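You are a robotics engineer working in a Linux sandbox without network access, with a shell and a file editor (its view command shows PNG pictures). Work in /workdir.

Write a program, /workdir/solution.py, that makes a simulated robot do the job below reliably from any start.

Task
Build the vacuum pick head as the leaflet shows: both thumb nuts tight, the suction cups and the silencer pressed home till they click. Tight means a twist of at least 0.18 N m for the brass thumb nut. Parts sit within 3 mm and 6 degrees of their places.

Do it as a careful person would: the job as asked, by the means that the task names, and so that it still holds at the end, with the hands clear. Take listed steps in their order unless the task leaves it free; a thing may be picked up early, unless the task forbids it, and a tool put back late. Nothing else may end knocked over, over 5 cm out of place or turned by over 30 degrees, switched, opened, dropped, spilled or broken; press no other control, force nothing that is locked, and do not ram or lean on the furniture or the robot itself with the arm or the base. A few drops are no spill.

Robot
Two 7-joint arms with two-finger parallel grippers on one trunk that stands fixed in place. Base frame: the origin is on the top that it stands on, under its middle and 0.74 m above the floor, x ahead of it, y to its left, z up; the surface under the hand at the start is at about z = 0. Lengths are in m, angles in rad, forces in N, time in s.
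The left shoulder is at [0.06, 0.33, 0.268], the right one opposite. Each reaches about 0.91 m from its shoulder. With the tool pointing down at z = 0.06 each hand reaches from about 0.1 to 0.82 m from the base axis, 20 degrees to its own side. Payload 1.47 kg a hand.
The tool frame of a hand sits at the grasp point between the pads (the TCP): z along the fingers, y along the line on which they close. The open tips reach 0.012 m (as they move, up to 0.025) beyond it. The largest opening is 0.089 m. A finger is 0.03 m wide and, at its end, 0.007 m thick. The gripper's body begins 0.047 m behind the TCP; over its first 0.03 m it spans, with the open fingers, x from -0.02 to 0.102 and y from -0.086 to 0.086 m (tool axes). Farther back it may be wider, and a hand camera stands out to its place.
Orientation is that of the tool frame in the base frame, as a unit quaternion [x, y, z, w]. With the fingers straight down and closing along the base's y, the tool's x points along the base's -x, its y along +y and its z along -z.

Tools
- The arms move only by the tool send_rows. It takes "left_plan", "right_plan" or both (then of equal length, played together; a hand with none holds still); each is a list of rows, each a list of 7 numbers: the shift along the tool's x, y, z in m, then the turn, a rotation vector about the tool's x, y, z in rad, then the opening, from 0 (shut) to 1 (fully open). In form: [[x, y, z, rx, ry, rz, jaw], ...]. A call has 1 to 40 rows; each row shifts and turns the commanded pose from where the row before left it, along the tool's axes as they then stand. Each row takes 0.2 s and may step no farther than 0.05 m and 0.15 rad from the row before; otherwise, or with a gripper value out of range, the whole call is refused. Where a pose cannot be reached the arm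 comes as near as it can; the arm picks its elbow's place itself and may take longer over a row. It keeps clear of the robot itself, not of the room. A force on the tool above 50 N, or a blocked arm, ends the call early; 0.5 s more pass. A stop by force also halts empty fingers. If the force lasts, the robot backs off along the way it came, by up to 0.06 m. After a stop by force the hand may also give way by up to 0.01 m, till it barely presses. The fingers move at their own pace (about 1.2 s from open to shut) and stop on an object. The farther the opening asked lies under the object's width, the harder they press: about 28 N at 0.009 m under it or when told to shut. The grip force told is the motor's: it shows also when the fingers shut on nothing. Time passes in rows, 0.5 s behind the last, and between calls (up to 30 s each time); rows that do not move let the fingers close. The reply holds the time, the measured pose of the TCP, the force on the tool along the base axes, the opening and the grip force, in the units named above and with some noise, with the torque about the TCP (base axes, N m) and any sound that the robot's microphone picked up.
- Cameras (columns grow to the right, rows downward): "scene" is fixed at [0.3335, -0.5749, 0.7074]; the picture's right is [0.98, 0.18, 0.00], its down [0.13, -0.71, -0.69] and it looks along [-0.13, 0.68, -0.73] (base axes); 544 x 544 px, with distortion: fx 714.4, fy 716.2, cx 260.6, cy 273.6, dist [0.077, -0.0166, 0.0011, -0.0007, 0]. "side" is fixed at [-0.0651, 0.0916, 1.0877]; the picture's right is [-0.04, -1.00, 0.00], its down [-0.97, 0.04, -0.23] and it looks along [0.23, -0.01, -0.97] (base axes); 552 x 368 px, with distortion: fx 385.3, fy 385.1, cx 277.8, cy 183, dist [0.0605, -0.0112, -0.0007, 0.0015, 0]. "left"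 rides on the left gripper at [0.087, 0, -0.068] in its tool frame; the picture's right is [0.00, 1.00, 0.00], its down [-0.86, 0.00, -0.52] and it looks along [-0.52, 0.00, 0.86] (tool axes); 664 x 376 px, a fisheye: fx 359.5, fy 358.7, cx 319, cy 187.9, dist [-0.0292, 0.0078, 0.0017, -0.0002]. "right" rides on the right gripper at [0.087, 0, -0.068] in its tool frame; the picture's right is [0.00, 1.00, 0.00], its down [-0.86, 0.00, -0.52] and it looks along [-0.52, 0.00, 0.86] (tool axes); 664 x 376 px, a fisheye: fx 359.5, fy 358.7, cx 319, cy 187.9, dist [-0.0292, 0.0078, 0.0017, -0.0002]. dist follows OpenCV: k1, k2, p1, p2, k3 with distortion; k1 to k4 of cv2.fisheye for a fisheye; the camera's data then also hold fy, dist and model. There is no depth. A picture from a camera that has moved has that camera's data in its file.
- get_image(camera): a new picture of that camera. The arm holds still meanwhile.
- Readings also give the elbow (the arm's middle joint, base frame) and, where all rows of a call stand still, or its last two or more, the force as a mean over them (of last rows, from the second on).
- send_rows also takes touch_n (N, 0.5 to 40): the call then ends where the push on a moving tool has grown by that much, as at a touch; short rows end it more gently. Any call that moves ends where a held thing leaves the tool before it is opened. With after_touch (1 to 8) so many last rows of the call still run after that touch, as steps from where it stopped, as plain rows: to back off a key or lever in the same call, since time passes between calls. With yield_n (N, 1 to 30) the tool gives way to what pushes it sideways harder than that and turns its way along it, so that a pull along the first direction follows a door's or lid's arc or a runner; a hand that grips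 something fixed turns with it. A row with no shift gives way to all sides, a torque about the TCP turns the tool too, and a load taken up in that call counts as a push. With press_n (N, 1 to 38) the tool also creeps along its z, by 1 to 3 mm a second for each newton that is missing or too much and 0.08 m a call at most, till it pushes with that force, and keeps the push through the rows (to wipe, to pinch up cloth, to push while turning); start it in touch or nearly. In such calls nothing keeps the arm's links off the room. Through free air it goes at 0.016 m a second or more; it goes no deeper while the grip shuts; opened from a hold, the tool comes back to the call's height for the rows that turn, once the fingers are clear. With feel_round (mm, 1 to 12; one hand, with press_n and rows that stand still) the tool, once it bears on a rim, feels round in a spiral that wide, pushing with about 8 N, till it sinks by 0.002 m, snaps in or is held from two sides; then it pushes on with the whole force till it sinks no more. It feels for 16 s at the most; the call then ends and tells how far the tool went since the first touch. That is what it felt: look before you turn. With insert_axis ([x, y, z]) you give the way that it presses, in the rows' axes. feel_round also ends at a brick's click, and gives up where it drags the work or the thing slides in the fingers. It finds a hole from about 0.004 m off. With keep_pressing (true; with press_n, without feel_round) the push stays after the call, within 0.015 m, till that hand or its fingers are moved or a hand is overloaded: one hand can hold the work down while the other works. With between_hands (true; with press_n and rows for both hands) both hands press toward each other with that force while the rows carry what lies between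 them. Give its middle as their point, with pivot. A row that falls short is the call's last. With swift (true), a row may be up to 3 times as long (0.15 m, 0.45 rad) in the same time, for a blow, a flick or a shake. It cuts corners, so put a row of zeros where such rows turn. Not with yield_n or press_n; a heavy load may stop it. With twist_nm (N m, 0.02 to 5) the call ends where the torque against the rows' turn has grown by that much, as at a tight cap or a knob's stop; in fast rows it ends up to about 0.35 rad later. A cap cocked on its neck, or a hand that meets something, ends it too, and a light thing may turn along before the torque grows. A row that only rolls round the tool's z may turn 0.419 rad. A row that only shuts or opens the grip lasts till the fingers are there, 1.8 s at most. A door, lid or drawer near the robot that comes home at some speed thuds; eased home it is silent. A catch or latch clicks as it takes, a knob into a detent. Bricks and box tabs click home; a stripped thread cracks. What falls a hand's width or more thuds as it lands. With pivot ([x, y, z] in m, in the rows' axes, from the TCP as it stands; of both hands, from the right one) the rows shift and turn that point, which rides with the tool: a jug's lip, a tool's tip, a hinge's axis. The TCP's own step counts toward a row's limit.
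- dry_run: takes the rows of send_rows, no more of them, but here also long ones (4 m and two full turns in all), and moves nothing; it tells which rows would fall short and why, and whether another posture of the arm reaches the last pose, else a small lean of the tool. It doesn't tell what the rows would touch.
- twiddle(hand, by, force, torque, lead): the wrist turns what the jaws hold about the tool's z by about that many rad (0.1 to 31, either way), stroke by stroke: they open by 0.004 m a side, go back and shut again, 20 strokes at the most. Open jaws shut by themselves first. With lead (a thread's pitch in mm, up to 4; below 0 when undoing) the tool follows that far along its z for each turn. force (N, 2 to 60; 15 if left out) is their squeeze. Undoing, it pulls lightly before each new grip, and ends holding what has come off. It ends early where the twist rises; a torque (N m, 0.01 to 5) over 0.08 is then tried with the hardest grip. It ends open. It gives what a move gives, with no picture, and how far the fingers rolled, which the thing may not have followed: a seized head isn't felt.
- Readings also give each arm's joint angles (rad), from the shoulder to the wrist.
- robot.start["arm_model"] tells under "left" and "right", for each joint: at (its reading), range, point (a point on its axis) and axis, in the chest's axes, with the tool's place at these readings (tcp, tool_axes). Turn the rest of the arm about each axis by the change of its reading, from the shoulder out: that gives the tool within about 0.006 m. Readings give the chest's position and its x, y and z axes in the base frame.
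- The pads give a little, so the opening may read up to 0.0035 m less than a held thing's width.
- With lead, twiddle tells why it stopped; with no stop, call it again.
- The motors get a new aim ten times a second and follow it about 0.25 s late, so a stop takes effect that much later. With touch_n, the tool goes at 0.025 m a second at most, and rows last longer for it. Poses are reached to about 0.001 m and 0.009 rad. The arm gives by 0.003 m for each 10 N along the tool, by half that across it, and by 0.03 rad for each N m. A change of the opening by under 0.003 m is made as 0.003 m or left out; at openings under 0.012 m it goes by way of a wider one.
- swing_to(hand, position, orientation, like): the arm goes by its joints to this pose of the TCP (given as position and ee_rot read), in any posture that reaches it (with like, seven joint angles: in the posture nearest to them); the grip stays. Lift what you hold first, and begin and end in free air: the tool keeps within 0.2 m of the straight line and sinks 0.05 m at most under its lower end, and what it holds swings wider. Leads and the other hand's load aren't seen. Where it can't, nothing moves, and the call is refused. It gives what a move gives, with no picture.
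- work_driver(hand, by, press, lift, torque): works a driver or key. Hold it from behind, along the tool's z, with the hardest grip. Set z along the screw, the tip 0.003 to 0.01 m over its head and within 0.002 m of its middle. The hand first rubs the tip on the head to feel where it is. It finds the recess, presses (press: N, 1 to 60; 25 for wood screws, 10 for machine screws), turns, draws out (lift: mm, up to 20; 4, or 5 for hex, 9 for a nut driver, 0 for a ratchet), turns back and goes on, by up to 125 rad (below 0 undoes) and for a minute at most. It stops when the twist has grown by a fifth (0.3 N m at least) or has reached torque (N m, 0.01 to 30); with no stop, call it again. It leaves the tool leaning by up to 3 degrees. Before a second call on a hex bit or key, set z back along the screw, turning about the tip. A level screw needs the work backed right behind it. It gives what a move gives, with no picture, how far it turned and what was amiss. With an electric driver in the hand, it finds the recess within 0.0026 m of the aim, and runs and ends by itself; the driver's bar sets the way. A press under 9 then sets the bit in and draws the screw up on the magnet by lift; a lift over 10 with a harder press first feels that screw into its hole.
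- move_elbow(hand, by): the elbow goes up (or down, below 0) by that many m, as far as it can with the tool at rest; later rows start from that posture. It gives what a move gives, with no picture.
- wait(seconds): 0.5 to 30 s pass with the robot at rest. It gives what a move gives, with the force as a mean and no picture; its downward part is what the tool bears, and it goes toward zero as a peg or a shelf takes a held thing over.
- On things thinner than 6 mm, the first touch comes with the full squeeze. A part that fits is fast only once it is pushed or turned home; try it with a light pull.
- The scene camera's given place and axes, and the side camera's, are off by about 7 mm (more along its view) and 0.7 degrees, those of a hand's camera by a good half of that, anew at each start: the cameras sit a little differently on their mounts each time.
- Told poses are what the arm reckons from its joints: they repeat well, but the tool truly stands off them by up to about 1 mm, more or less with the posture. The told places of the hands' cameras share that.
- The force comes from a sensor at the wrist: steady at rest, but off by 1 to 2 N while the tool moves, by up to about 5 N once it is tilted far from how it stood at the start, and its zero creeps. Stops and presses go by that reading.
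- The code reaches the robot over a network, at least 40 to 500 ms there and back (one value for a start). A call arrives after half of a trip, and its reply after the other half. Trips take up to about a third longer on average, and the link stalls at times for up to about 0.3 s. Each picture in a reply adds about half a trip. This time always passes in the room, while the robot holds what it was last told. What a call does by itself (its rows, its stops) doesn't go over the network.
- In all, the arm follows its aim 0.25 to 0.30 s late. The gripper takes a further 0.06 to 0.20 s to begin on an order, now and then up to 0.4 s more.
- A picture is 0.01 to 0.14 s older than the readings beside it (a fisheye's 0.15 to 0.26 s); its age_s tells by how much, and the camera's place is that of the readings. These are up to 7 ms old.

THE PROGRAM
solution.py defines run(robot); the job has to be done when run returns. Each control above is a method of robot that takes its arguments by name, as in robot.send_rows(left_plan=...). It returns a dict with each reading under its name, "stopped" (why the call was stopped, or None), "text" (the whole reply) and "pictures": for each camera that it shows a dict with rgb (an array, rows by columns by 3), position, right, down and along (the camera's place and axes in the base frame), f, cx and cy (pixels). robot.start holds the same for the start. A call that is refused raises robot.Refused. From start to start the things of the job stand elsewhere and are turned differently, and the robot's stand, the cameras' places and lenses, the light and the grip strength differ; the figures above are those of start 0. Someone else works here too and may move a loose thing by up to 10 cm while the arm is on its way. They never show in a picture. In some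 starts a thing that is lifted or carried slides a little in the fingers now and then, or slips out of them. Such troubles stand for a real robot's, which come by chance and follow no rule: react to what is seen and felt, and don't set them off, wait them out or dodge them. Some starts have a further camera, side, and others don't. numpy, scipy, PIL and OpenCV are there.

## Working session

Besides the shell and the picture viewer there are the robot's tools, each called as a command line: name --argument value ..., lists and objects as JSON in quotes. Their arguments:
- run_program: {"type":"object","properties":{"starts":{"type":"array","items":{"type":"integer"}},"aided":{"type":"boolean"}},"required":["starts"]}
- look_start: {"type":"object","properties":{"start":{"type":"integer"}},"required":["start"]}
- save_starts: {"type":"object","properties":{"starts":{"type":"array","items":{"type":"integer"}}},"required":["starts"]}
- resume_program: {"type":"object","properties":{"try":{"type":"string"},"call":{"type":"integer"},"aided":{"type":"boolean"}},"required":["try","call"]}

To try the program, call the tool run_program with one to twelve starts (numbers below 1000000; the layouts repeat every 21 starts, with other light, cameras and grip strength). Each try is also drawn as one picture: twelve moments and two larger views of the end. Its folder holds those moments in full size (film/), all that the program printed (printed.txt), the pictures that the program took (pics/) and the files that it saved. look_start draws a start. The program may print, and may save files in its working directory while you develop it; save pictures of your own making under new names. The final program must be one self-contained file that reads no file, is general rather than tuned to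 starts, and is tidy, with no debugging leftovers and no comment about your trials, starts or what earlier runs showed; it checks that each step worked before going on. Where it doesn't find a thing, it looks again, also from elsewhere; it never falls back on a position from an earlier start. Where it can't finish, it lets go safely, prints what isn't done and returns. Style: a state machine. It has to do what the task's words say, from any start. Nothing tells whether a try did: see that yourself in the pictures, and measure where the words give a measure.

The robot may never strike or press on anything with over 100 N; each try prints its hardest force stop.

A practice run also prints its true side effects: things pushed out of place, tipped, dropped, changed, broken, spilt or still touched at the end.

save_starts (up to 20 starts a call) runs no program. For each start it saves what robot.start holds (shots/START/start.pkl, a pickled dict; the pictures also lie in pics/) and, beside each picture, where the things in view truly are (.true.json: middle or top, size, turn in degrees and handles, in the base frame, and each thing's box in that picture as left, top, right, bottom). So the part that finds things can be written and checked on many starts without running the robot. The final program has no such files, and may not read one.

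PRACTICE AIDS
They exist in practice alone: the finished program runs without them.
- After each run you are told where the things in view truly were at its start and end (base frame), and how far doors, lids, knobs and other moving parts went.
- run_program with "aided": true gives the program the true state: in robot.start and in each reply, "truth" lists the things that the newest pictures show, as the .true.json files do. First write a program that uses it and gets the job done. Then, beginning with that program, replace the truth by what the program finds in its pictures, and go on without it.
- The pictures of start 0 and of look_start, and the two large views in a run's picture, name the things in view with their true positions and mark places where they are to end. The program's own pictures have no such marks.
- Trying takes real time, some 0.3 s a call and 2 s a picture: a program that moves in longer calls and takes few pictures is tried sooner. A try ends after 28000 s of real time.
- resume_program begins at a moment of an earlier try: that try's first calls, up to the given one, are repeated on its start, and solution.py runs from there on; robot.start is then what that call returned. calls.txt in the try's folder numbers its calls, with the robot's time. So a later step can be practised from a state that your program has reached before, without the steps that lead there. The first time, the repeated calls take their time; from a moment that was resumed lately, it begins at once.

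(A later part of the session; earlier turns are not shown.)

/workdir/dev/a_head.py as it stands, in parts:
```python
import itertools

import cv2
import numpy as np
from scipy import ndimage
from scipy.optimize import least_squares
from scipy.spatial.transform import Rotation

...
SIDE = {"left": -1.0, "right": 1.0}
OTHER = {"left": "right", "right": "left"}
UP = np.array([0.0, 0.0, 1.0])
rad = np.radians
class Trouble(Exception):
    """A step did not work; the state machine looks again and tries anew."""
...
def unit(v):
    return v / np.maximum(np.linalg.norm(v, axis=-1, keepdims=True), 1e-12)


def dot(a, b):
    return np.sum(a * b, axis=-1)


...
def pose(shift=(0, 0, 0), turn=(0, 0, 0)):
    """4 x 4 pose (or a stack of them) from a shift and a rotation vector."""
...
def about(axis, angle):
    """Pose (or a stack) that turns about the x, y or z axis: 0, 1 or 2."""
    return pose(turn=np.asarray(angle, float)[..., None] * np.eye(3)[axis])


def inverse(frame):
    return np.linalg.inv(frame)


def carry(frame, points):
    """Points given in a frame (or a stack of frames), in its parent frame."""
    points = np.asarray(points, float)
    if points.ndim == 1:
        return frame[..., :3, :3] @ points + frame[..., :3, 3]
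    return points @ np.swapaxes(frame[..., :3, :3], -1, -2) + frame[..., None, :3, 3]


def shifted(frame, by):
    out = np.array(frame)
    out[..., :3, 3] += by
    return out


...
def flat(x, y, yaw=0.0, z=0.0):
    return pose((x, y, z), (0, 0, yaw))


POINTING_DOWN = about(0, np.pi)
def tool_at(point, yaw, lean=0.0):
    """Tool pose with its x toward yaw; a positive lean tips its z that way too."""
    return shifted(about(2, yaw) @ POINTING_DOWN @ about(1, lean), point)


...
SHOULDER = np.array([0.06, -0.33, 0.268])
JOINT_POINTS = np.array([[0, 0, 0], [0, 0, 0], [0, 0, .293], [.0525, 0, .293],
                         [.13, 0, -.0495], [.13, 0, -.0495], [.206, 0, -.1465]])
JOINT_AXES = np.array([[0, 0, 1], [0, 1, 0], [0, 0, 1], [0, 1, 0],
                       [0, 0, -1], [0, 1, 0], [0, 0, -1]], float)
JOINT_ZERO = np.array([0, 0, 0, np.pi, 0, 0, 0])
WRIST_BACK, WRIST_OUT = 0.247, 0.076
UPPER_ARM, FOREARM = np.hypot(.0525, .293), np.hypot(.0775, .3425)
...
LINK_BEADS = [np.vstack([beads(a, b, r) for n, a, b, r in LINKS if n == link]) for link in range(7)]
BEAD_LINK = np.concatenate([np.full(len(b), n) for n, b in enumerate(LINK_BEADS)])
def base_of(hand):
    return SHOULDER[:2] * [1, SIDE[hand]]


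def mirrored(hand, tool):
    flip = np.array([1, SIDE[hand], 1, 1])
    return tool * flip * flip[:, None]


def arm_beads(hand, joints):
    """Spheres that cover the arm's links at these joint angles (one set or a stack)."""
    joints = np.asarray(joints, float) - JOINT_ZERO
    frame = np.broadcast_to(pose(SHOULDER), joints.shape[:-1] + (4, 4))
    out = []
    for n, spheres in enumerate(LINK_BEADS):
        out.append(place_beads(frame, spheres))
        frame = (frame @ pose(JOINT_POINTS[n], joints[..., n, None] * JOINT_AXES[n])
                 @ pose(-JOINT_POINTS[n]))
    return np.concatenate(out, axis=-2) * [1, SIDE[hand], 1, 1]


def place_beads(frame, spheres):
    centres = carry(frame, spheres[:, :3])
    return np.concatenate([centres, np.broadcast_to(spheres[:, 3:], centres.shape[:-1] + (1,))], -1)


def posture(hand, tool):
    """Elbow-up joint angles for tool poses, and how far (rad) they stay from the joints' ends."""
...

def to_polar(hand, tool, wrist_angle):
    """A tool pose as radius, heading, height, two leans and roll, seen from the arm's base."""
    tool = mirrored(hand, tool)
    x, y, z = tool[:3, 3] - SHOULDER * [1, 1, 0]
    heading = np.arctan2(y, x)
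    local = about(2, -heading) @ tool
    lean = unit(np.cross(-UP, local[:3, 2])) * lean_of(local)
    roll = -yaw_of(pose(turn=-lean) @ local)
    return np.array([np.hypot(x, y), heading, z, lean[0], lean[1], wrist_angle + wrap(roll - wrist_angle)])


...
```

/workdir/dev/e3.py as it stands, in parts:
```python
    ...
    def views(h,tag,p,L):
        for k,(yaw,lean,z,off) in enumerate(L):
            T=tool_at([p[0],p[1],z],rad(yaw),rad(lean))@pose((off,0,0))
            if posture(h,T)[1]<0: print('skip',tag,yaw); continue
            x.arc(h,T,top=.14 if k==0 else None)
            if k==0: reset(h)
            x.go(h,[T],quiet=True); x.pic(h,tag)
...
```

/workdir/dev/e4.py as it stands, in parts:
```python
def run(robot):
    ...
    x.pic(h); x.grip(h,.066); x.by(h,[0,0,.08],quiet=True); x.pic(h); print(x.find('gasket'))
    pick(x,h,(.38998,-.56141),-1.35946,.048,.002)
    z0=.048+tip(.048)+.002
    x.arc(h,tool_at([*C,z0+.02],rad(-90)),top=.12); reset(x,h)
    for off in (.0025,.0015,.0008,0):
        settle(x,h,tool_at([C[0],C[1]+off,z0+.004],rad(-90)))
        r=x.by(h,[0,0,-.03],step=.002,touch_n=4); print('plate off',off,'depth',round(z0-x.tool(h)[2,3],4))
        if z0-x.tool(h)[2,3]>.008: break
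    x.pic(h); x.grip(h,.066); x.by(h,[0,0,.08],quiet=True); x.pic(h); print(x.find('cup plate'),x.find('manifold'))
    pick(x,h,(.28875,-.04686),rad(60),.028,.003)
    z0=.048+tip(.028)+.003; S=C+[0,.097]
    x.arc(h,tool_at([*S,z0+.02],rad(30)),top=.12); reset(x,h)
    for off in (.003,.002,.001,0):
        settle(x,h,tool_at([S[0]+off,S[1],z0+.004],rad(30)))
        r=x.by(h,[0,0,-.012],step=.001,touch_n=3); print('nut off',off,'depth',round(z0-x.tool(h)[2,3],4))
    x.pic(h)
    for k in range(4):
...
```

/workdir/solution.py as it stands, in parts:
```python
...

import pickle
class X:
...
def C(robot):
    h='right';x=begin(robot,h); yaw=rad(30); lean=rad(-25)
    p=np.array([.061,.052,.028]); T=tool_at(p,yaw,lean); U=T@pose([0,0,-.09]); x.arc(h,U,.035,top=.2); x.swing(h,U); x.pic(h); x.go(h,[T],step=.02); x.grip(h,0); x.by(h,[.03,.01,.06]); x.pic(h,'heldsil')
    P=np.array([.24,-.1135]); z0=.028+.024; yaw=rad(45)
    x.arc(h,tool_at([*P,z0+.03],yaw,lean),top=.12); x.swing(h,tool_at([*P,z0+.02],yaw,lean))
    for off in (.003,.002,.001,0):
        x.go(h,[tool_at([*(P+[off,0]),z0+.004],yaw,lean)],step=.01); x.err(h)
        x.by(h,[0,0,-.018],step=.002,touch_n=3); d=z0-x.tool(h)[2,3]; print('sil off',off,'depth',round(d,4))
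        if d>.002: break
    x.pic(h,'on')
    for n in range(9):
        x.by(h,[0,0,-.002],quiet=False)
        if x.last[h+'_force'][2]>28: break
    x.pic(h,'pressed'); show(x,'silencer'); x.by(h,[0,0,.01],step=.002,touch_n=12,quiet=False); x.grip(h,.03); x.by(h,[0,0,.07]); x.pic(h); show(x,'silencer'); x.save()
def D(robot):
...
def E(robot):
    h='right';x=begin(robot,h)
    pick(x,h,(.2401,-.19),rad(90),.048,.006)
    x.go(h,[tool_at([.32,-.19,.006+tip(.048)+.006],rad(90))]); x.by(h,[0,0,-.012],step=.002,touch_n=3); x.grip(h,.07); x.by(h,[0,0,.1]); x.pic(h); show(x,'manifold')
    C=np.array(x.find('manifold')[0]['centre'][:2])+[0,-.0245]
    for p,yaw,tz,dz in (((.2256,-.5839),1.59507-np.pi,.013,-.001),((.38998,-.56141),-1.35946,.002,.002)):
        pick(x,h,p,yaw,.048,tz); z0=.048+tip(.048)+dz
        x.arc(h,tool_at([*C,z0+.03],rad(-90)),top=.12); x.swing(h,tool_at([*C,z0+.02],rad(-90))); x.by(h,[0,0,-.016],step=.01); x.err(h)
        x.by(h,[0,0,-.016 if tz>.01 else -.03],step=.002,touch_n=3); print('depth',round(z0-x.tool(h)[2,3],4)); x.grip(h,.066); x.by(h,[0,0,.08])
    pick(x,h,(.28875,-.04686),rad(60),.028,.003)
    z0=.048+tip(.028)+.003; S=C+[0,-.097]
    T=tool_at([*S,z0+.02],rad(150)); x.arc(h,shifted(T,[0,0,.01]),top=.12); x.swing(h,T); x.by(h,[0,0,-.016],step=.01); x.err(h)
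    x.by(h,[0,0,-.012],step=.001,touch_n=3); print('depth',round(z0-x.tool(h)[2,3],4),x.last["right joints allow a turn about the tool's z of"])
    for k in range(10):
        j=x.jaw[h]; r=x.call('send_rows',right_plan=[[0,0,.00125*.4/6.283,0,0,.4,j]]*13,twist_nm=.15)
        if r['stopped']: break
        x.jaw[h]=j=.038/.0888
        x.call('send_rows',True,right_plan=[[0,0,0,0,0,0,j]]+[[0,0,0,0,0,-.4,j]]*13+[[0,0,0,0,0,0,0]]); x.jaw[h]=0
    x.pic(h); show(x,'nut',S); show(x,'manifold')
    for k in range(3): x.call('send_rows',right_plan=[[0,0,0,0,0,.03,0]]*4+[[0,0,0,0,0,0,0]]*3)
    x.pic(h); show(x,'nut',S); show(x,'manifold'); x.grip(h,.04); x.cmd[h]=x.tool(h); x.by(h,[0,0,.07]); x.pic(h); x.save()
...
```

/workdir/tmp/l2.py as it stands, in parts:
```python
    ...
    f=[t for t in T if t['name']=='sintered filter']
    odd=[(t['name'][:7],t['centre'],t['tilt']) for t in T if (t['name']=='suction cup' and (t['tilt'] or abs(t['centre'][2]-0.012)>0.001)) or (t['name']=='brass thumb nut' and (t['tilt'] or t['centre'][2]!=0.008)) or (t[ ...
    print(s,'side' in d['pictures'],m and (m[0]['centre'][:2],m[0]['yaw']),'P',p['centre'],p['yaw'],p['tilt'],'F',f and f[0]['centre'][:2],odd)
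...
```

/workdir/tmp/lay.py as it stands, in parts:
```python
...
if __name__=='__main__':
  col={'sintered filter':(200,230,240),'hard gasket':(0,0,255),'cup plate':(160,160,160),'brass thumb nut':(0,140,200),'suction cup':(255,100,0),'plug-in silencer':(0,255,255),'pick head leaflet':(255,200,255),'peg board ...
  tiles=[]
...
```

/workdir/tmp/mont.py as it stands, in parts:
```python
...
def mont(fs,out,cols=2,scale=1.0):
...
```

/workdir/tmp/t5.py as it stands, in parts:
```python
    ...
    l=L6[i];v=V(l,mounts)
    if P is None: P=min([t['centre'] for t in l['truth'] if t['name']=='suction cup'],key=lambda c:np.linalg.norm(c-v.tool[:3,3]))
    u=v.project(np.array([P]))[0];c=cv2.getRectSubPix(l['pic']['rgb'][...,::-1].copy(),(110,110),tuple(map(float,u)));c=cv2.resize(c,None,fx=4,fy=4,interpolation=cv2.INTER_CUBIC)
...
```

View /workdir/tmp/m.png

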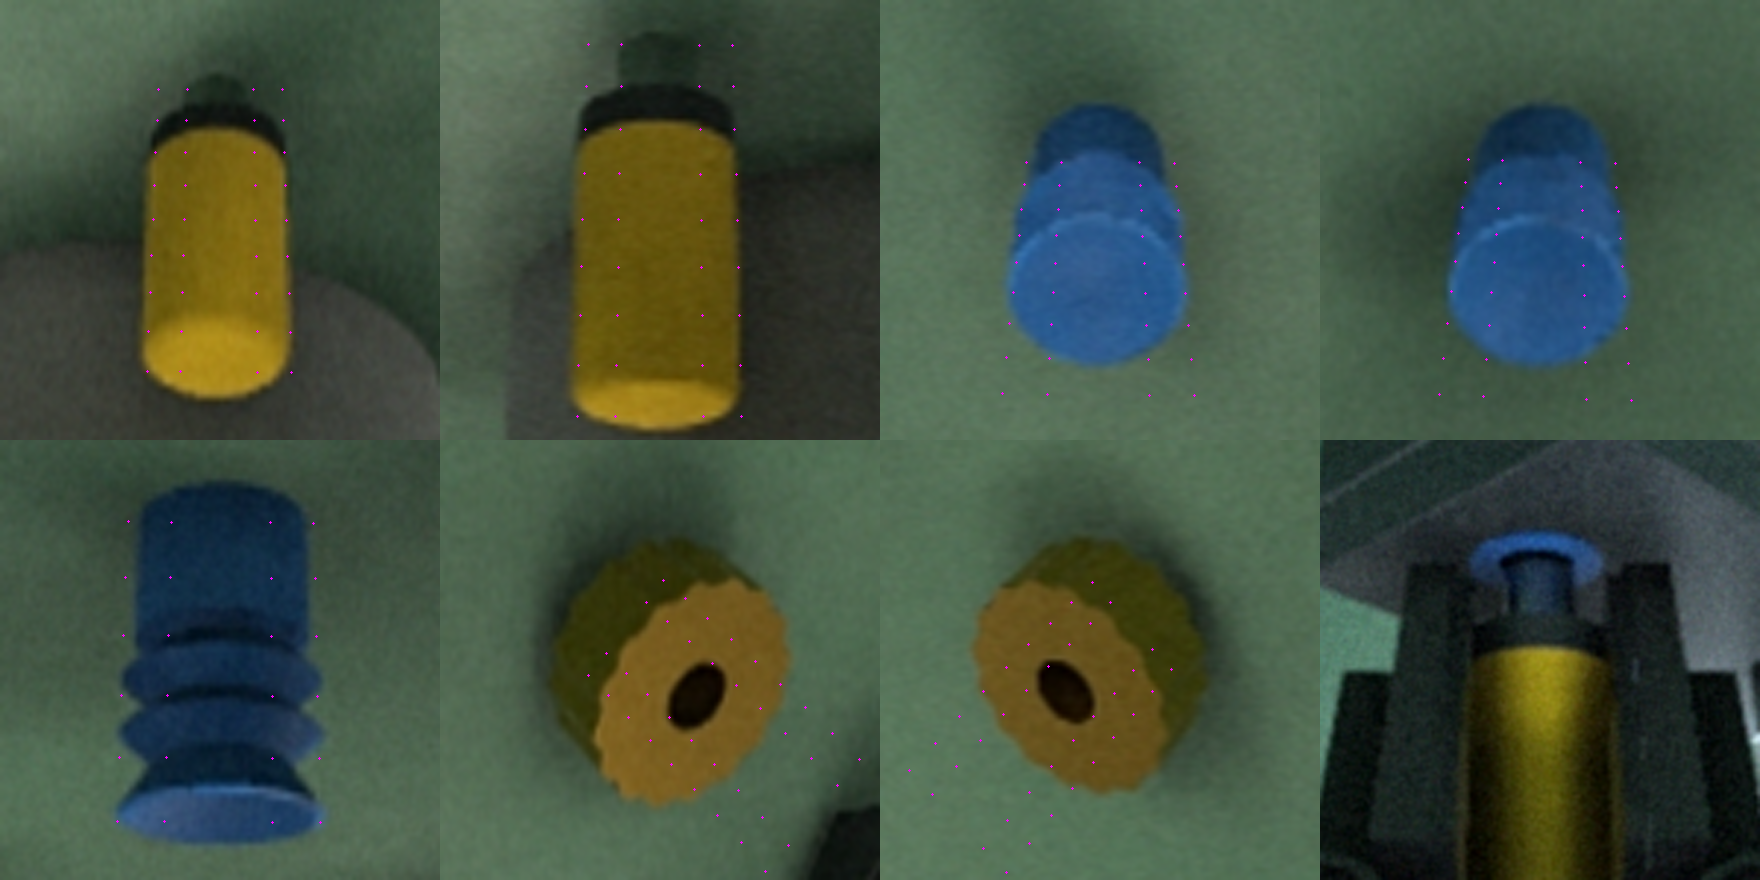

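```bash
cd /workdir; python - <<'E'
import pickle
D=pickle.load(open('tmp/D0.pkl','rb'));print({k:round(float(v)*1000,2) for k,v in D.items()})
E
python - <<'E'
import re
s=open('/workdir/dev/a_head.py').read()
s=s.replace("import itertools\n\nimport cv2","import heapq\nimport itertools\nfrom dataclasses import dataclass, field, replace\n\nimport cv2").replace("from scipy.optimize import least_squares\n","from scipy.spatial import cKDTree\n")
i=s.index("def arm_beads");j=s.index("def place_beads")
s=s[:i]+'''def link_frames(joints):
    """Poses of the right arm's links at these joint angles (one set or a stack)."""
    joints = np.asarray(joints, float) - JOINT_ZERO
    frames = [np.broadcast_to(pose(SHOULDER), joints.shape[:-1] + (4, 4))]
    for n, point in enumerate(JOINT_POINTS):
        frames.append(frames[-1] @ pose(point, joints[..., n, None] * JOINT_AXES[n]) @ pose(-point))
    return frames


def arm_at(hand, joints):
    """The tool's pose, and spheres that cover the arm's links."""
    frames = link_frames(joints)
    spheres = np.concatenate([place_beads(f, b) for f, b in zip(frames, LINK_BEADS)], axis=-2)
    return mirrored(hand, frames[7] @ FOLDED_TOOL), spheres * [1, SIDE[hand], 1, 1]


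'''+s[j:]
s=s.replace("WRIST_BACK, WRIST_OUT","FOLDED_TOOL = pose((.206, 0, -.2965)) @ POINTING_DOWN\nWRIST_BACK, WRIST_OUT",1)
s=s[:s.index("def to_polar")]+'''def around_base(hand, radius, heading, height, lean=0.0):
    """Tool pose at a heading from the arm's base (positive: inward), the camera on its far side."""
    point = SHOULDER * [1, 1, 0] + [radius * np.cos(heading), radius * np.sin(heading), height]
    return mirrored(hand, tool_at(point, heading, lean))


# -------------------------------------------------------------------- hand

WIDEST, HALF_FINGER = 0.0888, 0.015
BODY_BEADS = np.vstack([
    beads((0, -.016, -.095), (0, .016, -.095), .038), beads((0, -.008, -.13), (0, .008, -.13), .04),
    beads((0, -.035, -.07), (0, .035, -.07), .02), beads((.035, 0, -.13), (.08, 0, -.08), .012, .015),
    [[.088, 0, -.07, .023], [-.044, 0, -.11, .023]]])
POST_BEADS = np.vstack([[[0, 0, .01, .047], [0, 0, .04, .045]],
                        beads((-.08, 0, .1), (.045, 0, .1), .024, .015),
                        beads((-.02, 0, .1), (-.15, 0, .7), .022, .025)])


def tip(opening):
    """How far the finger tips stand beyond the TCP."""
    return np.sqrt(0.055 ** 2 - (opening / 2 - 0.009) ** 2) - 0.0309


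def finger_beads(opening):
    """Spheres that cover both fingers, in the tool's frame."""
    finger = [(x, .0035, -back, .0035) for x in np.linspace(-.0115, .0115, 5) for back in (.0035, .009, .015)]
    finger += [(x, .006, -back, .006) for x in (-.009, 0, .009) for back in (.024, .033, .042)]
    finger += [(-.005, .013, -.05, .012), (.005, .013, -.05, .012), (0, .022, -.067, .02)]
    finger = np.array(finger) + [0, opening / 2, tip(opening), 0]
    return np.vstack([finger, finger * [1, -1, 1, 1]])


def base_beads(hand):
    """Spheres that cover the flange and the plugs at an arm's foot."""
    turns = np.linspace(0, 2 * np.pi, 24, endpoint=False)
    flange = np.c_[.053 * np.cos(turns), .053 * np.sin(turns), 0 * turns + .004, 0 * turns + .011]
    return np.vstack([flange, beads((-.05, 0, .03), (-.085, 0, .03), .025, .02)]) + [*base_of(hand), 0, 0]
'''
open('/workdir/dev/a_head.py','w').write(s)
E
cp runs/008_start10/solution.py tmp/old_exp.py; python - <<'E'
s=open('/workdir/tmp/old_exp.py').read();open('/workdir/tmp/old_head.py','w').write(s[:s.index('import pickle')])
E
cat > dev/b_things.py <<'E'


# ------------------------------------------------------------------ things
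# A thing's frame lies in the middle of its underside, with x along its length.

STUDS, MIDDLE, PORT = (-0.1215, 0.0725), -0.0245, 0.1215
BARBS = (-0.05, -0.025, 0.0, 0.025, 0.05)


def block(x, y, half_x, half_y, low, high, corner=0.0):
    """A box with round corners: its pose, and its half sizes with the corners' radius."""
    return pose((x, y, (low + high) / 2)), (half_x, half_y, (high - low) / 2, corner)


def pillar(x, radius, low, high):
    return block(x, 0, radius, radius, low, high, radius)


def circle(x, radius, z, count=24):
    turns = (np.arange(count) + 0.5) * 2 * np.pi / count
    return np.c_[x + radius * np.sin(turns), radius * np.cos(turns), np.full(count, z)]


def lathe(x, profile):
    """Points on a turned shape, from pairs of height and radius."""
    return np.vstack([circle(x, radius, z) for z, radius in profile])


@dataclass
class Rim:
    """Edges across which a colour's channel falls; where a side shows, they lie lower by sink."""
    colour: str
    points: np.ndarray
    along: np.ndarray
    outward: np.ndarray
    sink: float = 0.0


def border(colour, frame, half_x, half_y, hole=False, sink=0.0):
    """The rim of a rectangle that lies in a frame's xy plane."""
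    rows = []
    for axis, length, offset in ((0, half_x, half_y), (1, half_y, half_x)):
        along, outward = np.eye(3)[axis], np.eye(3)[1 - axis]
        steps = np.linspace(-1, 1, int(np.clip(length / 0.004, 5, 26))) * (length - 0.002)
        rows += [(step * along + side * offset * outward, along, side * outward)
                 for side in (1, -1) for step in steps]
    points, along, outward = np.swapaxes(rows, 0, 1) @ frame[:3, :3].T
    return Rim(colour, points + frame[:3, 3], along, -outward if hole else outward, sink)


def bore(colour, x, radius, z):
    outward = circle(0, 1.0, 0.0, 12)
    return Rim(colour, outward * radius + [x, 0, z], np.cross(UP, outward), -outward)


def patches(colour, *boxes):
    """Rectangles (x, y, half sizes) of one colour with bare table round them, as seen from above."""
    return [(paint, x, y, half_x + grow, half_y + grow)
            for paint, grow in (("table", 0.013), (None, 0.004), (colour, -0.001))
            for x, y, half_x, half_y in boxes]


@dataclass(eq=False)
class Kind:
    name: str
    colour: str
    solids: list
    rims: list = ()     # edges to match in pictures
    knobs: list = ()    # colours and point clouds whose outlines are matched
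    face: list = ()     # coloured rectangles to search for; round parts have none
    waist: float = 0.0  # height at which the fingers take it
    weight: float = 0.0

    def __post_init__(self):
        frame, size = self.solids[0]
        self.half_length, self.width, self.top = size[0], 2 * size[1], frame[2, 3] + size[2]
        self.round = not self.face


def lifted(z, x=0.0):
    return pose((x, 0, z))


MANIFOLD = Kind(
    "manifold", "dark",
    [block(0, 0, .137, .024, 0, .024)] + [pillar(x, .004, .024, .048) for x in STUDS],
    rims=[border("dark", lifted(.024), .1372, .024, sink=.024), bore("blue", PORT, .004, .024)],
    knobs=[("blue", circle(PORT, .0072, .024))],
    face=patches("dark", (0, 0, .137, .024)) + [("blue", PORT, 0, .005, .005)], waist=.015, weight=6.7)
FILTER = Kind(
    "filter", "pale", [block(0, 0, .061, .011, 0, .013)],
    rims=[border("pale", lifted(.0125), .0607, .0107)],
    face=patches("pale", (0, 0, .061, .011)), waist=.009, weight=0.8)
GASKET = Kind(
    "gasket", "red", [block(0, 0, .113, .024, 0, .004)],
    rims=[border("pale", lifted(.004), .113, .024), border("pale", lifted(.004), .064, .0125, hole=True),
          bore("pale", -.097, .0045, .004), bore("pale", .097, .0045, .004)],
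    face=patches("red", (0, 0, .113, .024)) + [(None, 0, 0, .066, .015)], waist=.003, weight=0.8)
PLATE = Kind(
    "cup plate", "pale", [block(0, 0, .113, .024, 0, .008)] + [pillar(x, .005, .008, .02) for x in BARBS],
    rims=[border("pale", lifted(.008), .113, .024),
          bore("pale", -.097, .0045, .008), bore("pale", .097, .0045, .008)],
    knobs=[("gold", np.vstack([circle(0, .0063, z, 6)[:, [1, 0, 2]] + [x, 0, 0] for z in (.008, .012)]
                              + [circle(x, .0025, .02, 12)])) for x in BARBS],
    face=patches("pale", (0, 0, .113, .024)) + [("gold", x, 0, .004, .004) for x in BARBS],
    waist=.006, weight=2.4)
NUT = Kind(
    "thumb nut", "gold", [pillar(0, .014, 0, .016)], rims=[bore("pale", 0, .004, .016)],
    knobs=[("gold", lathe(0, [(0, .0138), (.016, .0138)]))], waist=.009)
CUP = Kind(
    "suction cup", "blue", [pillar(0, .0075, 0, .025)],
    knobs=[("blue", lathe(0, [(0, .0067), (.0137, .0075), (.025, .0075)]))], waist=.017)
SILENCER = Kind(
    "silencer", "gold", [pillar(0, .0076, .008, .039), pillar(0, .004, 0, .008)],
    knobs=[("gold", lathe(0, [(.0125, .0074), (.038, .0074), (.039, .0064)]))], waist=.028)
BOARD = Kind(
    "peg board", "pale", [block(0, 0, .135, .025, 0, .016), block(0, 0, .11, .002, .016, .021)],
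    rims=[border("pale", lifted(.016), .135, .025)], face=patches("pale", (0, 0, .135, .025)))
REST = Kind(
    "plate rest", "pale",
    [block(x, 0, .005, .08, 0, .014) for x in (-.078, .078)] + [block(0, 0, .073, .007, 0, .006)],
    rims=[border("pale", lifted(.014, x), .005, .08) for x in (-.078, .078)]
    + [border("pale", lifted(.006), .073, .007)],
    face=patches("pale", (-.078, 0, .005, .08), (.078, 0, .005, .08), (0, 0, .073, .007)))
SHEET = pose((0, -.018, .133), (rad(59.5), 0, 0))
EASEL = Kind(
    "leaflet", "pale", [block(0, 0, .21, .0965, 0, .004), (SHEET @ lifted(-.05), (.21, .154, .05, 0))],
    rims=[border("pale", SHEET, .21, .153)],
    face=[("table", 0, -.1, .235, .025), (None, 0, 0, .214, .1), ("pale", 0, -.07, .21, .025)])
FLAT_KINDS = (EASEL, GASKET, MANIFOLD, PLATE, BOARD, FILTER, REST)
PARTS = (MANIFOLD, FILTER, GASKET, PLATE, NUT, CUP, SILENCER)


@dataclass(eq=False)
class Seat:
    """A part's place on the manifold: how far along it, how high, and how high it first meets it."""
    name: str
    kind: Kind
    x: float
    home: float
    entry: float

    @property
    def place(self):
        return lifted(self.home, self.x)


SEATS = ([Seat("filter in its pocket", FILTER, MIDDLE, .0145, .024),
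          Seat("gasket over the studs", GASKET, MIDDLE, .024, .048),
          Seat("cup plate over the studs", PLATE, MIDDLE, .028, .048)]
         + [Seat(f"thumb nut {n + 1} tight", NUT, x, .036, .048) for n, x in enumerate(STUDS)]
         + [Seat(f"suction cup {n + 1} on its barb", CUP, MIDDLE + x, .0402, .048) for n, x in enumerate(BARBS)]
         + [Seat("silencer in its port", SILENCER, PORT, .016, .024)])


@dataclass(eq=False)
class Thing:
    kind: Kind
    frame: np.ndarray
    seen_from: float = 1.0                       # distance of the best look at it
    fitted: dict = field(default_factory=dict)   # seats that are taken, with the height of each part

    def members(self):
        """Its own kind and those of the parts on it, each with its place in the thing's frame."""
        return [(self.kind, np.eye(4))] + [(seat.kind, lifted(z, seat.x)) for seat, z in self.fitted.items()]

    @property
    def middle(self):
        return carry(self.frame, (0, 0, self.kind.top / 2))

    def beads(self):
        """Spheres along its solids' edges, in its own frame."""
        out = []
        for kind, place in self.members():
            for frame, (half_x, half_y, half_z, corner) in kind.solids:
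                radius = min(half_y, half_z)
                counts = np.ceil((np.array([half_x, half_y, half_z]) - radius) / max(radius, 0.006)) + 1
                spans = [np.linspace(radius - half, half - radius, int(min(count, 12)))
                         for half, count in zip((half_x, half_y, half_z), counts)]
                points = np.array(list(itertools.product(*spans)))
                points = points[np.hypot(*points[:, :2].T) <= (corner or 1)]
                out.append(np.c_[carry(place @ frame, points), np.full(len(points), radius)])
        return np.vstack(out)


class Solids:
    """The bodies of some things, for distances and lines of sight."""
    FACES = unit(np.array([[1, 0, 0], [0, 1, 0], [0, 0, 1], [1, 1, 0], [1, -1, 0]], float))

    def __init__(self, members):
        self.solids = [(inverse(frame @ place), np.array(size))
                       for kind, frame in members for place, size in kind.solids]

    @classmethod
    def of(cls, things):
        return cls([(kind, thing.frame @ place) for thing in things for kind, place in thing.members()])

    def distance(self, points, enough=0.08):
        """Distance of points from the nearest body, negative inside, and at most enough."""
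        spread = points.reshape(-1, 3)
        out = np.full(len(spread), enough)
        for into, size in self.solids:
            centre = -into[:3, :3].T @ into[:3, 3]
            span = np.abs(into[:3, :3].T) @ size[:3] + enough
            near = np.flatnonzero(np.abs(spread[:, 1] - centre[1]) < span[1])
            near = near[np.all(np.abs(spread[near] - centre) < span, axis=1)]
            x, y, z = (np.abs(carry(into, spread[near])) - size[:3] + size[3] * np.array([1, 1, 0])).T
            side = np.hypot(np.maximum(x, 0), np.maximum(y, 0)) + np.minimum(np.maximum(x, y), 0) - size[3]
            gap = np.hypot(np.maximum(side, 0), np.maximum(z, 0)) + np.minimum(np.maximum(side, z), 0)
            out[near] = np.minimum(out[near], gap)
        return out.reshape(points.shape[:-1])

    def depth(self, eye, rays):
        """How far rays from an eye run till they meet a body."""
        out = np.full(rays.shape[:-1], np.inf)
        for into, size in self.solids:
            half = np.r_[size[:3], [(size[0] + size[1] - 2 * size[3]) / np.sqrt(2) + size[3]] * 2]
            start, slope = self.FACES @ carry(into, eye), rays @ (self.FACES @ into[:3, :3]).T + 1e-9
            one, other = (-half - start) / slope, (half - start) / slope
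            enter, leave = np.minimum(one, other).max(-1), np.maximum(one, other).min(-1)
            out = np.where((enter < leave) & (enter > 0), np.minimum(out, enter), out)
        return out
E
cat dev/a_head.py dev/b_things.py > tmp/s.py; cd tmp; python -c "
from s import *
for k in PARTS: print(k.name,len(Thing(k,np.eye(4)).beads()),k.top,k.width)
print(tip(.048),tip(.0888),len(finger_beads(.03)),len(BODY_BEADS),len(BEAD_LINK))
T=around_base('left',.33,.5,.33,.2);q,r=posture('left',T);print(abs(arm_at('left',q)[0]-T).max(),q)"
```

```text
{'fa': 12.91, 'ft': 6.35, 'fdz': 1.09, 'fb': 14.34, 'fe': 2.36, 'fy': 0.0, 'mx': 240.11, 'my': -233.9, 'myaw': 1570.29, 'mz': 24.42, 'mL': 136.8, 'mW': 23.73, 'px': 121.58, 'py': -0.06, 'pR': 8.0, 'pr': 3.13, 'kx': -24.52, 'kL': 61.54, 'kW': 11.65, 's1': -121.5, 's2': 72.5, 'sz0': 36.0, 'sr': 4.0, 'gx': 225.56, 'gy': -583.88, 'gyaw': 1595.07, 'gz': 17.7, 'gL': 113.32, 'gW': 24.23, 'gh': 97.21, 'gr': 4.57, 'gwL': 63.69, 'gwW': 12.59, 'lx': 389.98, 'ly': -561.41, 'lyaw': -1359.46, 'lz': 8.06, 'lL': 113.23, 'lW': 24.07, 'lh': 97.17, 'lr': 4.63, 'lpitch': 25.0, 'lbx': 0.0, 'n1x': 288.75, 'n1y': -46.86, 'n2x': 283.64, 'n2y': 62.39, 'nz': 16.15, 'nr': 3.97, 'nR': 14.09, 'lc0': 0.51, 'lc1': 0.51, 'lc2': -1.89, 'lc3': -2.8, 'lc4': -3.9, 'lc5': -2.79, 'rc0': 1.06, 'rc1': -2.56, 'rc2': 6.76, 'rc3': -1.33, 'rc4': 0.18, 'rc5': 2.78}
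manifold 30 0.024 0.048
filter 20 0.013 0.022
gasket 60 0.004 0.048
cup plate 70 0.008 0.048
thumb nut 4 0.016 0.028
suction cup 2 0.025 0.015
silencer 4 0.039 0.0152
0.022015026221291808 0.011193229859444143 54 17 60
3.3306690738754696e-16 [ 5.00000000e-01 -6.80632688e-01  0.00000000e+00  2.39348705e+00
 -1.29520620e-16  1.22873829e+00  1.14320592e-16]
```

```bash
cd /workdir; cat > dev/c_sight.py <<'E'


# ------------------------------------------------------------------- sight

MOUNT = np.array([[0, -.8559, -.51716, .08657], [1, 0, 0, 0], [0, -.51716, .8559, -.0683], [0, 0, 0, 1]])
TABLE_GREEN = np.array([0.72, 1.0, 0.84])
CHANNELS = {"pale": (1, 0, 0), "dark": (0, -1, 0), "blue": (-.5, -.5, 1), "gold": (.5, .5, -1)}
COMPASS = circle(0, 1.0, 0.0, 20)[:, :2]
COARSE = 4  # pixels for each cell of a coarse picture


class View:
    """A hand camera's picture, balanced on the table's green, with what the robot itself hides."""

    def __init__(self, picture, tool, opening, mount, robot_beads):
        self.focal = np.array([picture["f"], picture["fy"]])
        self.centre = np.array([picture["cx"], picture["cy"]])
        self.bend = np.r_[picture["dist"][3::-1], 1.0]
        self.size = np.array(picture["rgb"].shape[1::-1])
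        self.tool, self.opening, self.robot_beads = tool, opening, robot_beads
        self.aim(mount)
        self.balance(cv2.GaussianBlur(picture["rgb"].astype(np.float32), (0, 0), 0.7))

    def aim(self, mount):
        self.frame = self.tool @ mount
        self.into, self.eye = inverse(self.frame), self.frame[:3, 3]
        cells = [np.arange((COARSE - 1) / 2, size, COARSE) for size in self.size]
        self.coarse_rays = self.rays(np.stack(np.meshgrid(*cells), -1))
        self.cover = np.full(self.size[::-1], np.inf, np.float32)
        fingers = place_beads(self.tool, finger_beads(self.opening))
        for spheres, in_front in ((self.robot_beads, False), (fingers, True)):
            far = np.linalg.norm(spheres[:, :3] - self.eye, axis=1)
            spots, ahead = self.project(spheres[:, :3]), carry(self.into, spheres[:, :3])[:, 2] / far
            for n in np.argsort(-far):
                if ahead[n] > 0.2:
                    radius = self.focal[0] * spheres[n, 3] / far[n] * (1.3 - 0.25 * ahead[n]) + 3
                    cv2.circle(self.cover, spots[n].round().astype(int), int(radius),
                               0.0 if in_front else far[n] - 0.3 * spheres[n, 3], -1)

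    def balance(self, rgb):
        """Scale the colours so that the table has its known green, and sort the pixels by colour."""
        coarse = cv2.resize(rgb, self.coarse_rays.shape[1::-1], interpolation=cv2.INTER_AREA) + 1
        x, y, _ = np.moveaxis(self.on_level(self.coarse_rays, 0.0), -1, 0)
        coarse = coarse[(np.abs(x - 0.22) < 0.3) & (np.abs(y) < 0.85)]
        tint, centre = np.log(coarse / coarse[:, 1:2] / TABLE_GREEN), np.zeros(3)
        for spread in (0.22, 0.14, 0.08):
            green = np.linalg.norm(tint - centre, axis=1) < spread
            if green.sum() < 50:
                raise Trouble("the table is not in the picture")
            centre = np.median(tint[green], axis=0)
        self.rgb = rgb / np.float32(np.exp(centre) * np.median(coarse[green, 1]))
        red, green, blue = np.moveaxis(cv2.GaussianBlur(self.rgb, (0, 0), 0.7) + np.float32(0.04), -1, 0)
        warm, cold = np.log(red / green / 0.73), np.log(blue / green / 0.845)
        plain = (warm > 0.13) & (warm < 0.65) & (np.abs(cold - 0.1) < 0.35)
        masks = {"table": (warm < 0.11) & (warm > -0.3) & (np.abs(cold) < 0.1) & (green > 0.3),
                 "blue": (cold - warm > 0.55) & (cold > 0.3),
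                 "gold": (cold < -0.38) & (warm > 0.0) & (warm < 0.95),
                 "red": warm > 0.95,
                 "pale": plain & (red > 0.95),
                 "dark": plain & (green < 0.75)}
        self.masks = {colour: mask.astype(np.uint8) for colour, mask in masks.items()}

    def project(self, points):
        seen = carry(self.into, points)
        aside = np.hypot(seen[..., 0], seen[..., 1]) + 1e-12
        angle = np.minimum(np.arctan2(aside, seen[..., 2]), 1.5)
        scale = angle * np.polyval(self.bend, angle ** 2) / aside
        return seen[..., :2] * scale[..., None] * self.focal + self.centre

    def rays(self, spots):
        plane = (spots - self.centre) / self.focal
        angle = bent = np.linalg.norm(plane, axis=-1, keepdims=True)
        for _ in range(4):
            angle = bent / np.polyval(self.bend, angle ** 2)
        return np.concatenate([unit(plane) * np.sin(angle), np.cos(angle)], -1) @ self.frame[:3, :3].T

    def on_level(self, rays, z):
        return self.eye + rays * (self.eye[2] - z) / np.maximum(-rays[..., 2:], 0.05)

    @staticmethod
    def sample(image, spots, how=cv2.INTER_NEAREST):
        return cv2.remap(image, spots.astype(np.float32), None, how)

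    def shows(self, points, solids):
        """Which points lie in the picture, hidden neither by the robot nor by these bodies."""
        spots, far = self.project(points), np.linalg.norm(points - self.eye, axis=-1)
        inside = np.all((spots > 4) & (spots < self.size - 5), axis=-1)
        return (inside & (self.sample(self.cover, spots[None])[0] > far)
                & (solids.depth(self.eye, unit(points - self.eye)) > far - 0.002))

    def outline(self, kind, frame):
        """Points on a kind's edges as they would show here, with outward directions and channels."""
        out = []
        for rim in kind.rims:
            shown = dot(carry(inverse(frame), self.eye) - rim.points, rim.outward) > 0
            points = rim.points - np.outer(shown, rim.sink * UP)
            spots, ahead, beside = self.project(carry(frame, np.stack(
                [points, points + 1e-4 * rim.along, points + 1e-4 * rim.outward])))
            normals = unit(ahead - spots)[:, ::-1] * [1, -1]
            out.append((points, normals * np.sign(dot(normals, beside - spots))[:, None], rim.colour))
        for colour, cloud in kind.knobs:
            out.append((cloud[np.argmax(self.project(carry(frame, cloud)) @ COMPASS.T, 0)], COMPASS, colour))
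        return (carry(frame, np.vstack([points for points, _, _ in out])),
                np.vstack([normals for _, normals, _ in out]),
                np.vstack([np.tile(CHANNELS[colour], (len(points), 1)) for points, _, colour in out]))

    def edges(self, spots, normals, channels, reach):
        """How far along each normal its channel falls most steeply, in pixels; nan where it doesn't."""
        steps = np.arange(-reach - 1.5, reach + 1.6, 0.5)
        lines, aside = spots[:, None] + steps[:, None] * normals[:, None], normals[:, None, ::-1] * [1, -1]
        colours = sum(self.sample(self.rgb, lines + side * aside, cv2.INTER_LINEAR) for side in (-1, 0, 1))
        profile = dot(colours, channels[:, None]) / 3
        fall = profile[:, :-4] - profile[:, 4:]
        before, here, after, steps = fall[:, :-2], fall[:, 1:-1], fall[:, 2:], steps[3:-3]
        worth = (here >= before) * (here > after) * (here > 0.06) * here * np.exp(-(steps / reach) ** 2)
        best = np.arange(len(spots)), np.argmax(worth, axis=1)
        nudge = 0.25 * (before - after)[best] / np.minimum((before - 2 * here + after)[best], -1e-6)
        return np.where(worth[best] > 0, steps[best[1]] + nudge, np.nan)

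    def stencil(self, cloud, origin=(0, 0), size=None):
        """The outline of a cloud of points, filled, in the picture or in a window of it."""
        image = np.zeros(self.size[::-1] if size is None else size, np.uint8)
        corners = np.round(8 * (self.project(cloud) - origin)).astype(np.int32)
        return cv2.fillConvexPoly(image, cv2.convexHull(corners), 1, shift=3)


@dataclass
class Fit:
    frame: np.ndarray
    quality: float  # share of the edge points in view that lie on an edge of the picture
    shown: float    # share of the edge points that are in view


def fit(sights, frame, slack, reaches, others, hinge=None, close=1.2):
    """Move a frame till the members' edges in each (view, members) lie on those of the picture.

    It moves along and about the axes of hinge, about as far as slack says for each of the six.
    """
    hinge = shifted(np.eye(4), frame[:3, 3]) if hinge is None else hinge
    slack, moved, start = np.asarray(slack, float), np.zeros(6), inverse(hinge) @ frame
    for reach in reaches:
        matches, shown = [], []
        for view, members in sights:
            for n, (kind, place) in enumerate(members):
                points, normals, channels = view.outline(kind, frame @ place)
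                above = Solids([(kind, frame @ place) for kind, place in members[n + 1:]])
                shown.append(view.shows(points, others + above))
                points, normals, channels = points[shown[-1]], normals[shown[-1]], channels[shown[-1]]
                if len(points):
                    spots = view.project(points)
                    goals = dot(spots, normals) + view.edges(spots, normals, channels, reach)
                    matches.append((view, carry(start @ inverse(frame), points), normals, goals))
        if not matches:
            return Fit(frame, 0.0, 0.0)
        for _ in range(3):
            slopes, misses = [], []
            for view, local, normals, goals in matches:
                points = carry(pose(moved[:3], moved[3:]), local)
                reached = dot(view.project(carry(hinge, points + 1e-5 * np.eye(4, 3)[:, None])), normals)
                pull = (reached[:3] - reached[3]).T / 1e-5
                slopes.append(np.c_[pull, np.cross(points - moved[:3], pull)] * slack)
                misses.append(np.nan_to_num(goals - reached[3], nan=1e3))
            slopes, misses = np.vstack(slopes), np.concatenate(misses)
            weighted = slopes.T / (1 + (misses / (0.3 * reach)) ** 2) ** 2 / max(0.5 * reach, 1.0) ** 2
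            moved += slack * np.linalg.solve(weighted @ slopes + np.eye(6),
                                             weighted @ misses - moved / np.maximum(slack, 1e-9))
        frame = hinge @ pose(moved[:3], moved[3:]) @ start
    return Fit(frame, np.mean(np.abs(misses) < close), np.mean(np.concatenate(shown)))


def finger_edges(opening):
    """The edges of the dark fingers that their hand's camera sees against the table."""
    y, z = opening / 2, tip(opening)
    lines = [((.0143, y + .0025, z + .0002), (.0143, y + .005, z + .0002), 4, UP),
             ((.0143, y + .0063, z - .002), (.0143, y + .0063, z - .014), 6, (0, 1, 0))]
    if opening > 0.045:
        lines += [((-.011, y, z - .0009), (.009, y, z - .0009), 6, (0, -1, 0)),
                  ((-.0143, y, z - .005), (-.0143, y, z - .025), 6, (0, -1, 0))]
    rims = [Rim("dark", np.linspace(a, b, count) * flip, unit(np.subtract(b, a)) * flip, flip * outward)
            for a, b, count, outward in lines for flip in np.array([[1, 1, 1], [1, -1, 1]])]
    return Kind("fingers", "dark", [block(0, 0, 0, 0, 0, 0)], rims)


def calibrate(views):
    """Where a camera truly sits on its hand, from views of the fingers at several openings."""
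    sights = []
    for view in views:
        view = copy.copy(view)
        view.tool = np.eye(4)
        view.aim(MOUNT)
        view.cover[:] = np.inf
        sights.append((view, [(finger_edges(view.opening), np.eye(4))]))
    starts = [pose(shift) for shift in itertools.product((-.004, 0, .004), repeat=3)]
    slack = [.005] * 3 + [.003] * 3
    rough = max((fit(sights, start, slack[:3] + [0] * 3, (10, 5), Solids([]), MOUNT, 2.0) for start in starts),
                key=lambda found: found.quality)
    found = fit(sights, rough.frame, slack, (4, 2, 2), Solids([]), MOUNT)
    if found.quality < 0.5:
        raise Trouble("the fingers do not show where they should")
    return inverse(found.frame) @ MOUNT


# ------------------------------------------------------- finding flat things

CELL = 0.004
GRID = np.stack(np.meshgrid(np.arange(-0.36, 0.68, CELL), np.arange(-1.0, 1.0, CELL), indexing="ij"), -1)


def from_above(views, z, solids, colours):
    """For each cell of the grid at a height: the share of the views in which it has each colour."""
    shares, total = np.zeros((len(colours),) + GRID.shape[:2], np.float32), np.zeros(GRID.shape[:2])
    for view in views:
        span = 1.5 * view.eye[2]
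        window = tuple(slice(*np.clip((np.array([-span, span]) + at - first) / CELL, 0, 999).astype(int))
                       for at, first in zip(view.eye, GRID[0, 0]))
        points = np.dstack([GRID[window], np.full(total[window].shape, z)])
        spots, far = view.project(points), np.linalg.norm(points - view.eye, axis=-1)
        free = np.isinf(solids.depth(view.eye, view.coarse_rays)).astype(np.uint8)
        weight = view.sample(free, spots / COARSE - 0.4) * (view.sample(view.cover, spots) > far) / far ** 4
        total[window] += weight
        for share, colour in zip(shares, colours):
            share[window] += weight * view.sample(view.masks[colour], spots)
    return dict(zip(colours, shares / np.float32(total + 1e-9))), total > 0


def likely_places(members, views, solids, count=4):
    """Scores and frames at which the members' coloured rectangles agree best with the views."""
    face = [(colour, x + place[0, 3], y, half_x, half_y) for kind, place in members
            for colour, x, y, half_x, half_y in kind.face if colour != "table" or kind is members[0][0]]
    colours = sorted({colour for colour, *_ in face if colour})
    top, place = [(kind, place) for kind, place in members if kind.face and kind is not FILTER or kind is members[0][0]][-1]
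    low = 0.014 if members[0][0] is GASKET else 0.007 if members[0][0] is PLATE else 0.0
    shares, seen = from_above(views, top.top + place[2, 3] + low, solids, colours)
    if not seen.any():
        return []
    window = ndimage.find_objects(seen.astype(int))[0]
    layers = {colour: (share - shares[top.colour if colour == "table" else "table"])[window]
              for colour, share in shares.items()}
    for colour in {"blue", "gold"} & set(colours):
        layers[colour] = np.minimum(2 * cv2.dilate(shares[colour][window], np.ones((3, 3))), 1)
    span = int(max(np.hypot(abs(x) + half_x, abs(y) + half_y) for _, x, y, half_x, half_y in face) / CELL) + 1
    cells = np.dstack(np.mgrid[-span:span + 1, -span:span + 1]) * CELL
    yaws = rad(np.arange(0, 360 if members[0][0] in (MANIFOLD, EASEL) else 180, 5))
    scores = []
    for yaw in yaws:
        local, paint = cells @ about(2, yaw)[:2, :2], np.full(cells.shape[:2], -1)
        for colour, x, y, half_x, half_y in face:
            inside = np.all(np.abs(local - [x, y]) <= [half_x, half_y], axis=-1)
            paint[inside] = colours.index(colour) if colour else -1
        kernels = [(colour, np.float32(paint == n)) for n, colour in enumerate(colours) if n in paint]
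        scores.append(sum(cv2.filter2D(layers[colour], -1, kernel / kernel.sum(), borderType=cv2.BORDER_CONSTANT)
                          for colour, kernel in kernels) / len(kernels))
    best, turn = np.max(scores, axis=0), np.argmax(scores, axis=0)
    out = []
    for _ in range(count):
        cell = np.unravel_index(np.argmax(best), best.shape)
        out.append((best[cell], flat(*GRID[window][cell], yaws[turn[cell]], low)))
        best[np.linalg.norm(GRID[window] - GRID[window][cell], axis=-1) < 0.03] = -1
    return out
E
python - <<'E'
s=open('/workdir/dev/a_head.py').read()
s=s.replace("import heapq\n","import copy\nimport heapq\n");open('/workdir/dev/a_head.py','w').write(s)
s=open('/workdir/dev/b_things.py').read()
s=s.replace('''    def distance(self, points''','''    def __add__(self, other):
        both = Solids([])
        both.solids = self.solids + other.solids
        return both

    def distance(self, points''');open('/workdir/dev/b_things.py','w').write(s)
E
cat > tmp/lib.py <<'E'
import pickle,sys,time,glob,os
sys.path.insert(0,'/workdir/tmp');from mont import mont
exec(''.join(open(f).read() for f in sorted(glob.glob('/workdir/dev/[a-f]_*.py'))))
def tool_read(d,h): return pose(d[h+'_position'],Rotation.from_quat(d[h+'_ee_rot']).as_rotvec())
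def rbeads(d,h):
    o=OTHER[h];T,b=arm_at(o,d[o+'_joint angles']);own=arm_at(h,d[h+'_joint angles'])[1][BEAD_LINK<3]
    return np.vstack([POST_BEADS,base_beads('left'),base_beads('right'),b,own,place_beads(T,BODY_BEADS)])
def view_of(l,mounts=None):
    h=l['cam'];d=l['read'];v=View(l['pic'],tool_read(d,h),d[h+'_opening'],MOUNT if mounts is None else mounts[h],rbeads(d,h));v.hand=h;v.raw=l['pic']['rgb'];return v
PAL={'table':(0,90,0),'blue':(255,80,0),'gold':(0,220,255),'red':(0,0,255),'pale':(255,255,255),'dark':(120,0,120)}
def classes(v):
    im=np.full(v.raw.shape,60,np.uint8)
    for c,m in v.masks.items(): im[m>0]=PAL[c]
    im[np.isfinite(v.cover)]//=2
    return im
def draw(v,members,im=None,K=1,col=(255,0,255)):
    if im is None: im=cv2.resize(v.raw[...,::-1],None,fx=K,fy=K,interpolation=cv2.INTER_CUBIC)
    for kind,F in members:
        p,n,c=v.outline(kind,F);ok=v.shows(p,Solids([]))
        for u in v.project(p[ok]) if ok.any() else []: cv2.circle(im,tuple(np.round((u+.5)*K-.5).astype(int)),K//2,col,-1)
    return im
E
cat > tmp/t6.py <<'E'
from lib import *
ims=[]
for f,idx in(('005_start0',(1,2,6)),('005_start5',(2,5,6)),('008_start31',(0,2,4)),('008_start14',(0,1,3))):
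    L=pickle.load(open(f'runs/{f}/log.pkl','rb'));t=time.time();V=[view_of(L[i]) for i in idx];print(time.time()-t)
    ims+=[v.raw[...,::-1] for v in V]+[classes(v) for v in V]
mont(ims,'tmp/m.png',3,.75)
E
cd /workdir; python tmp/t6.py
```

```text
0.05651116371154785
0.05096173286437988
0.03301191329956055
0.03286457061767578
```

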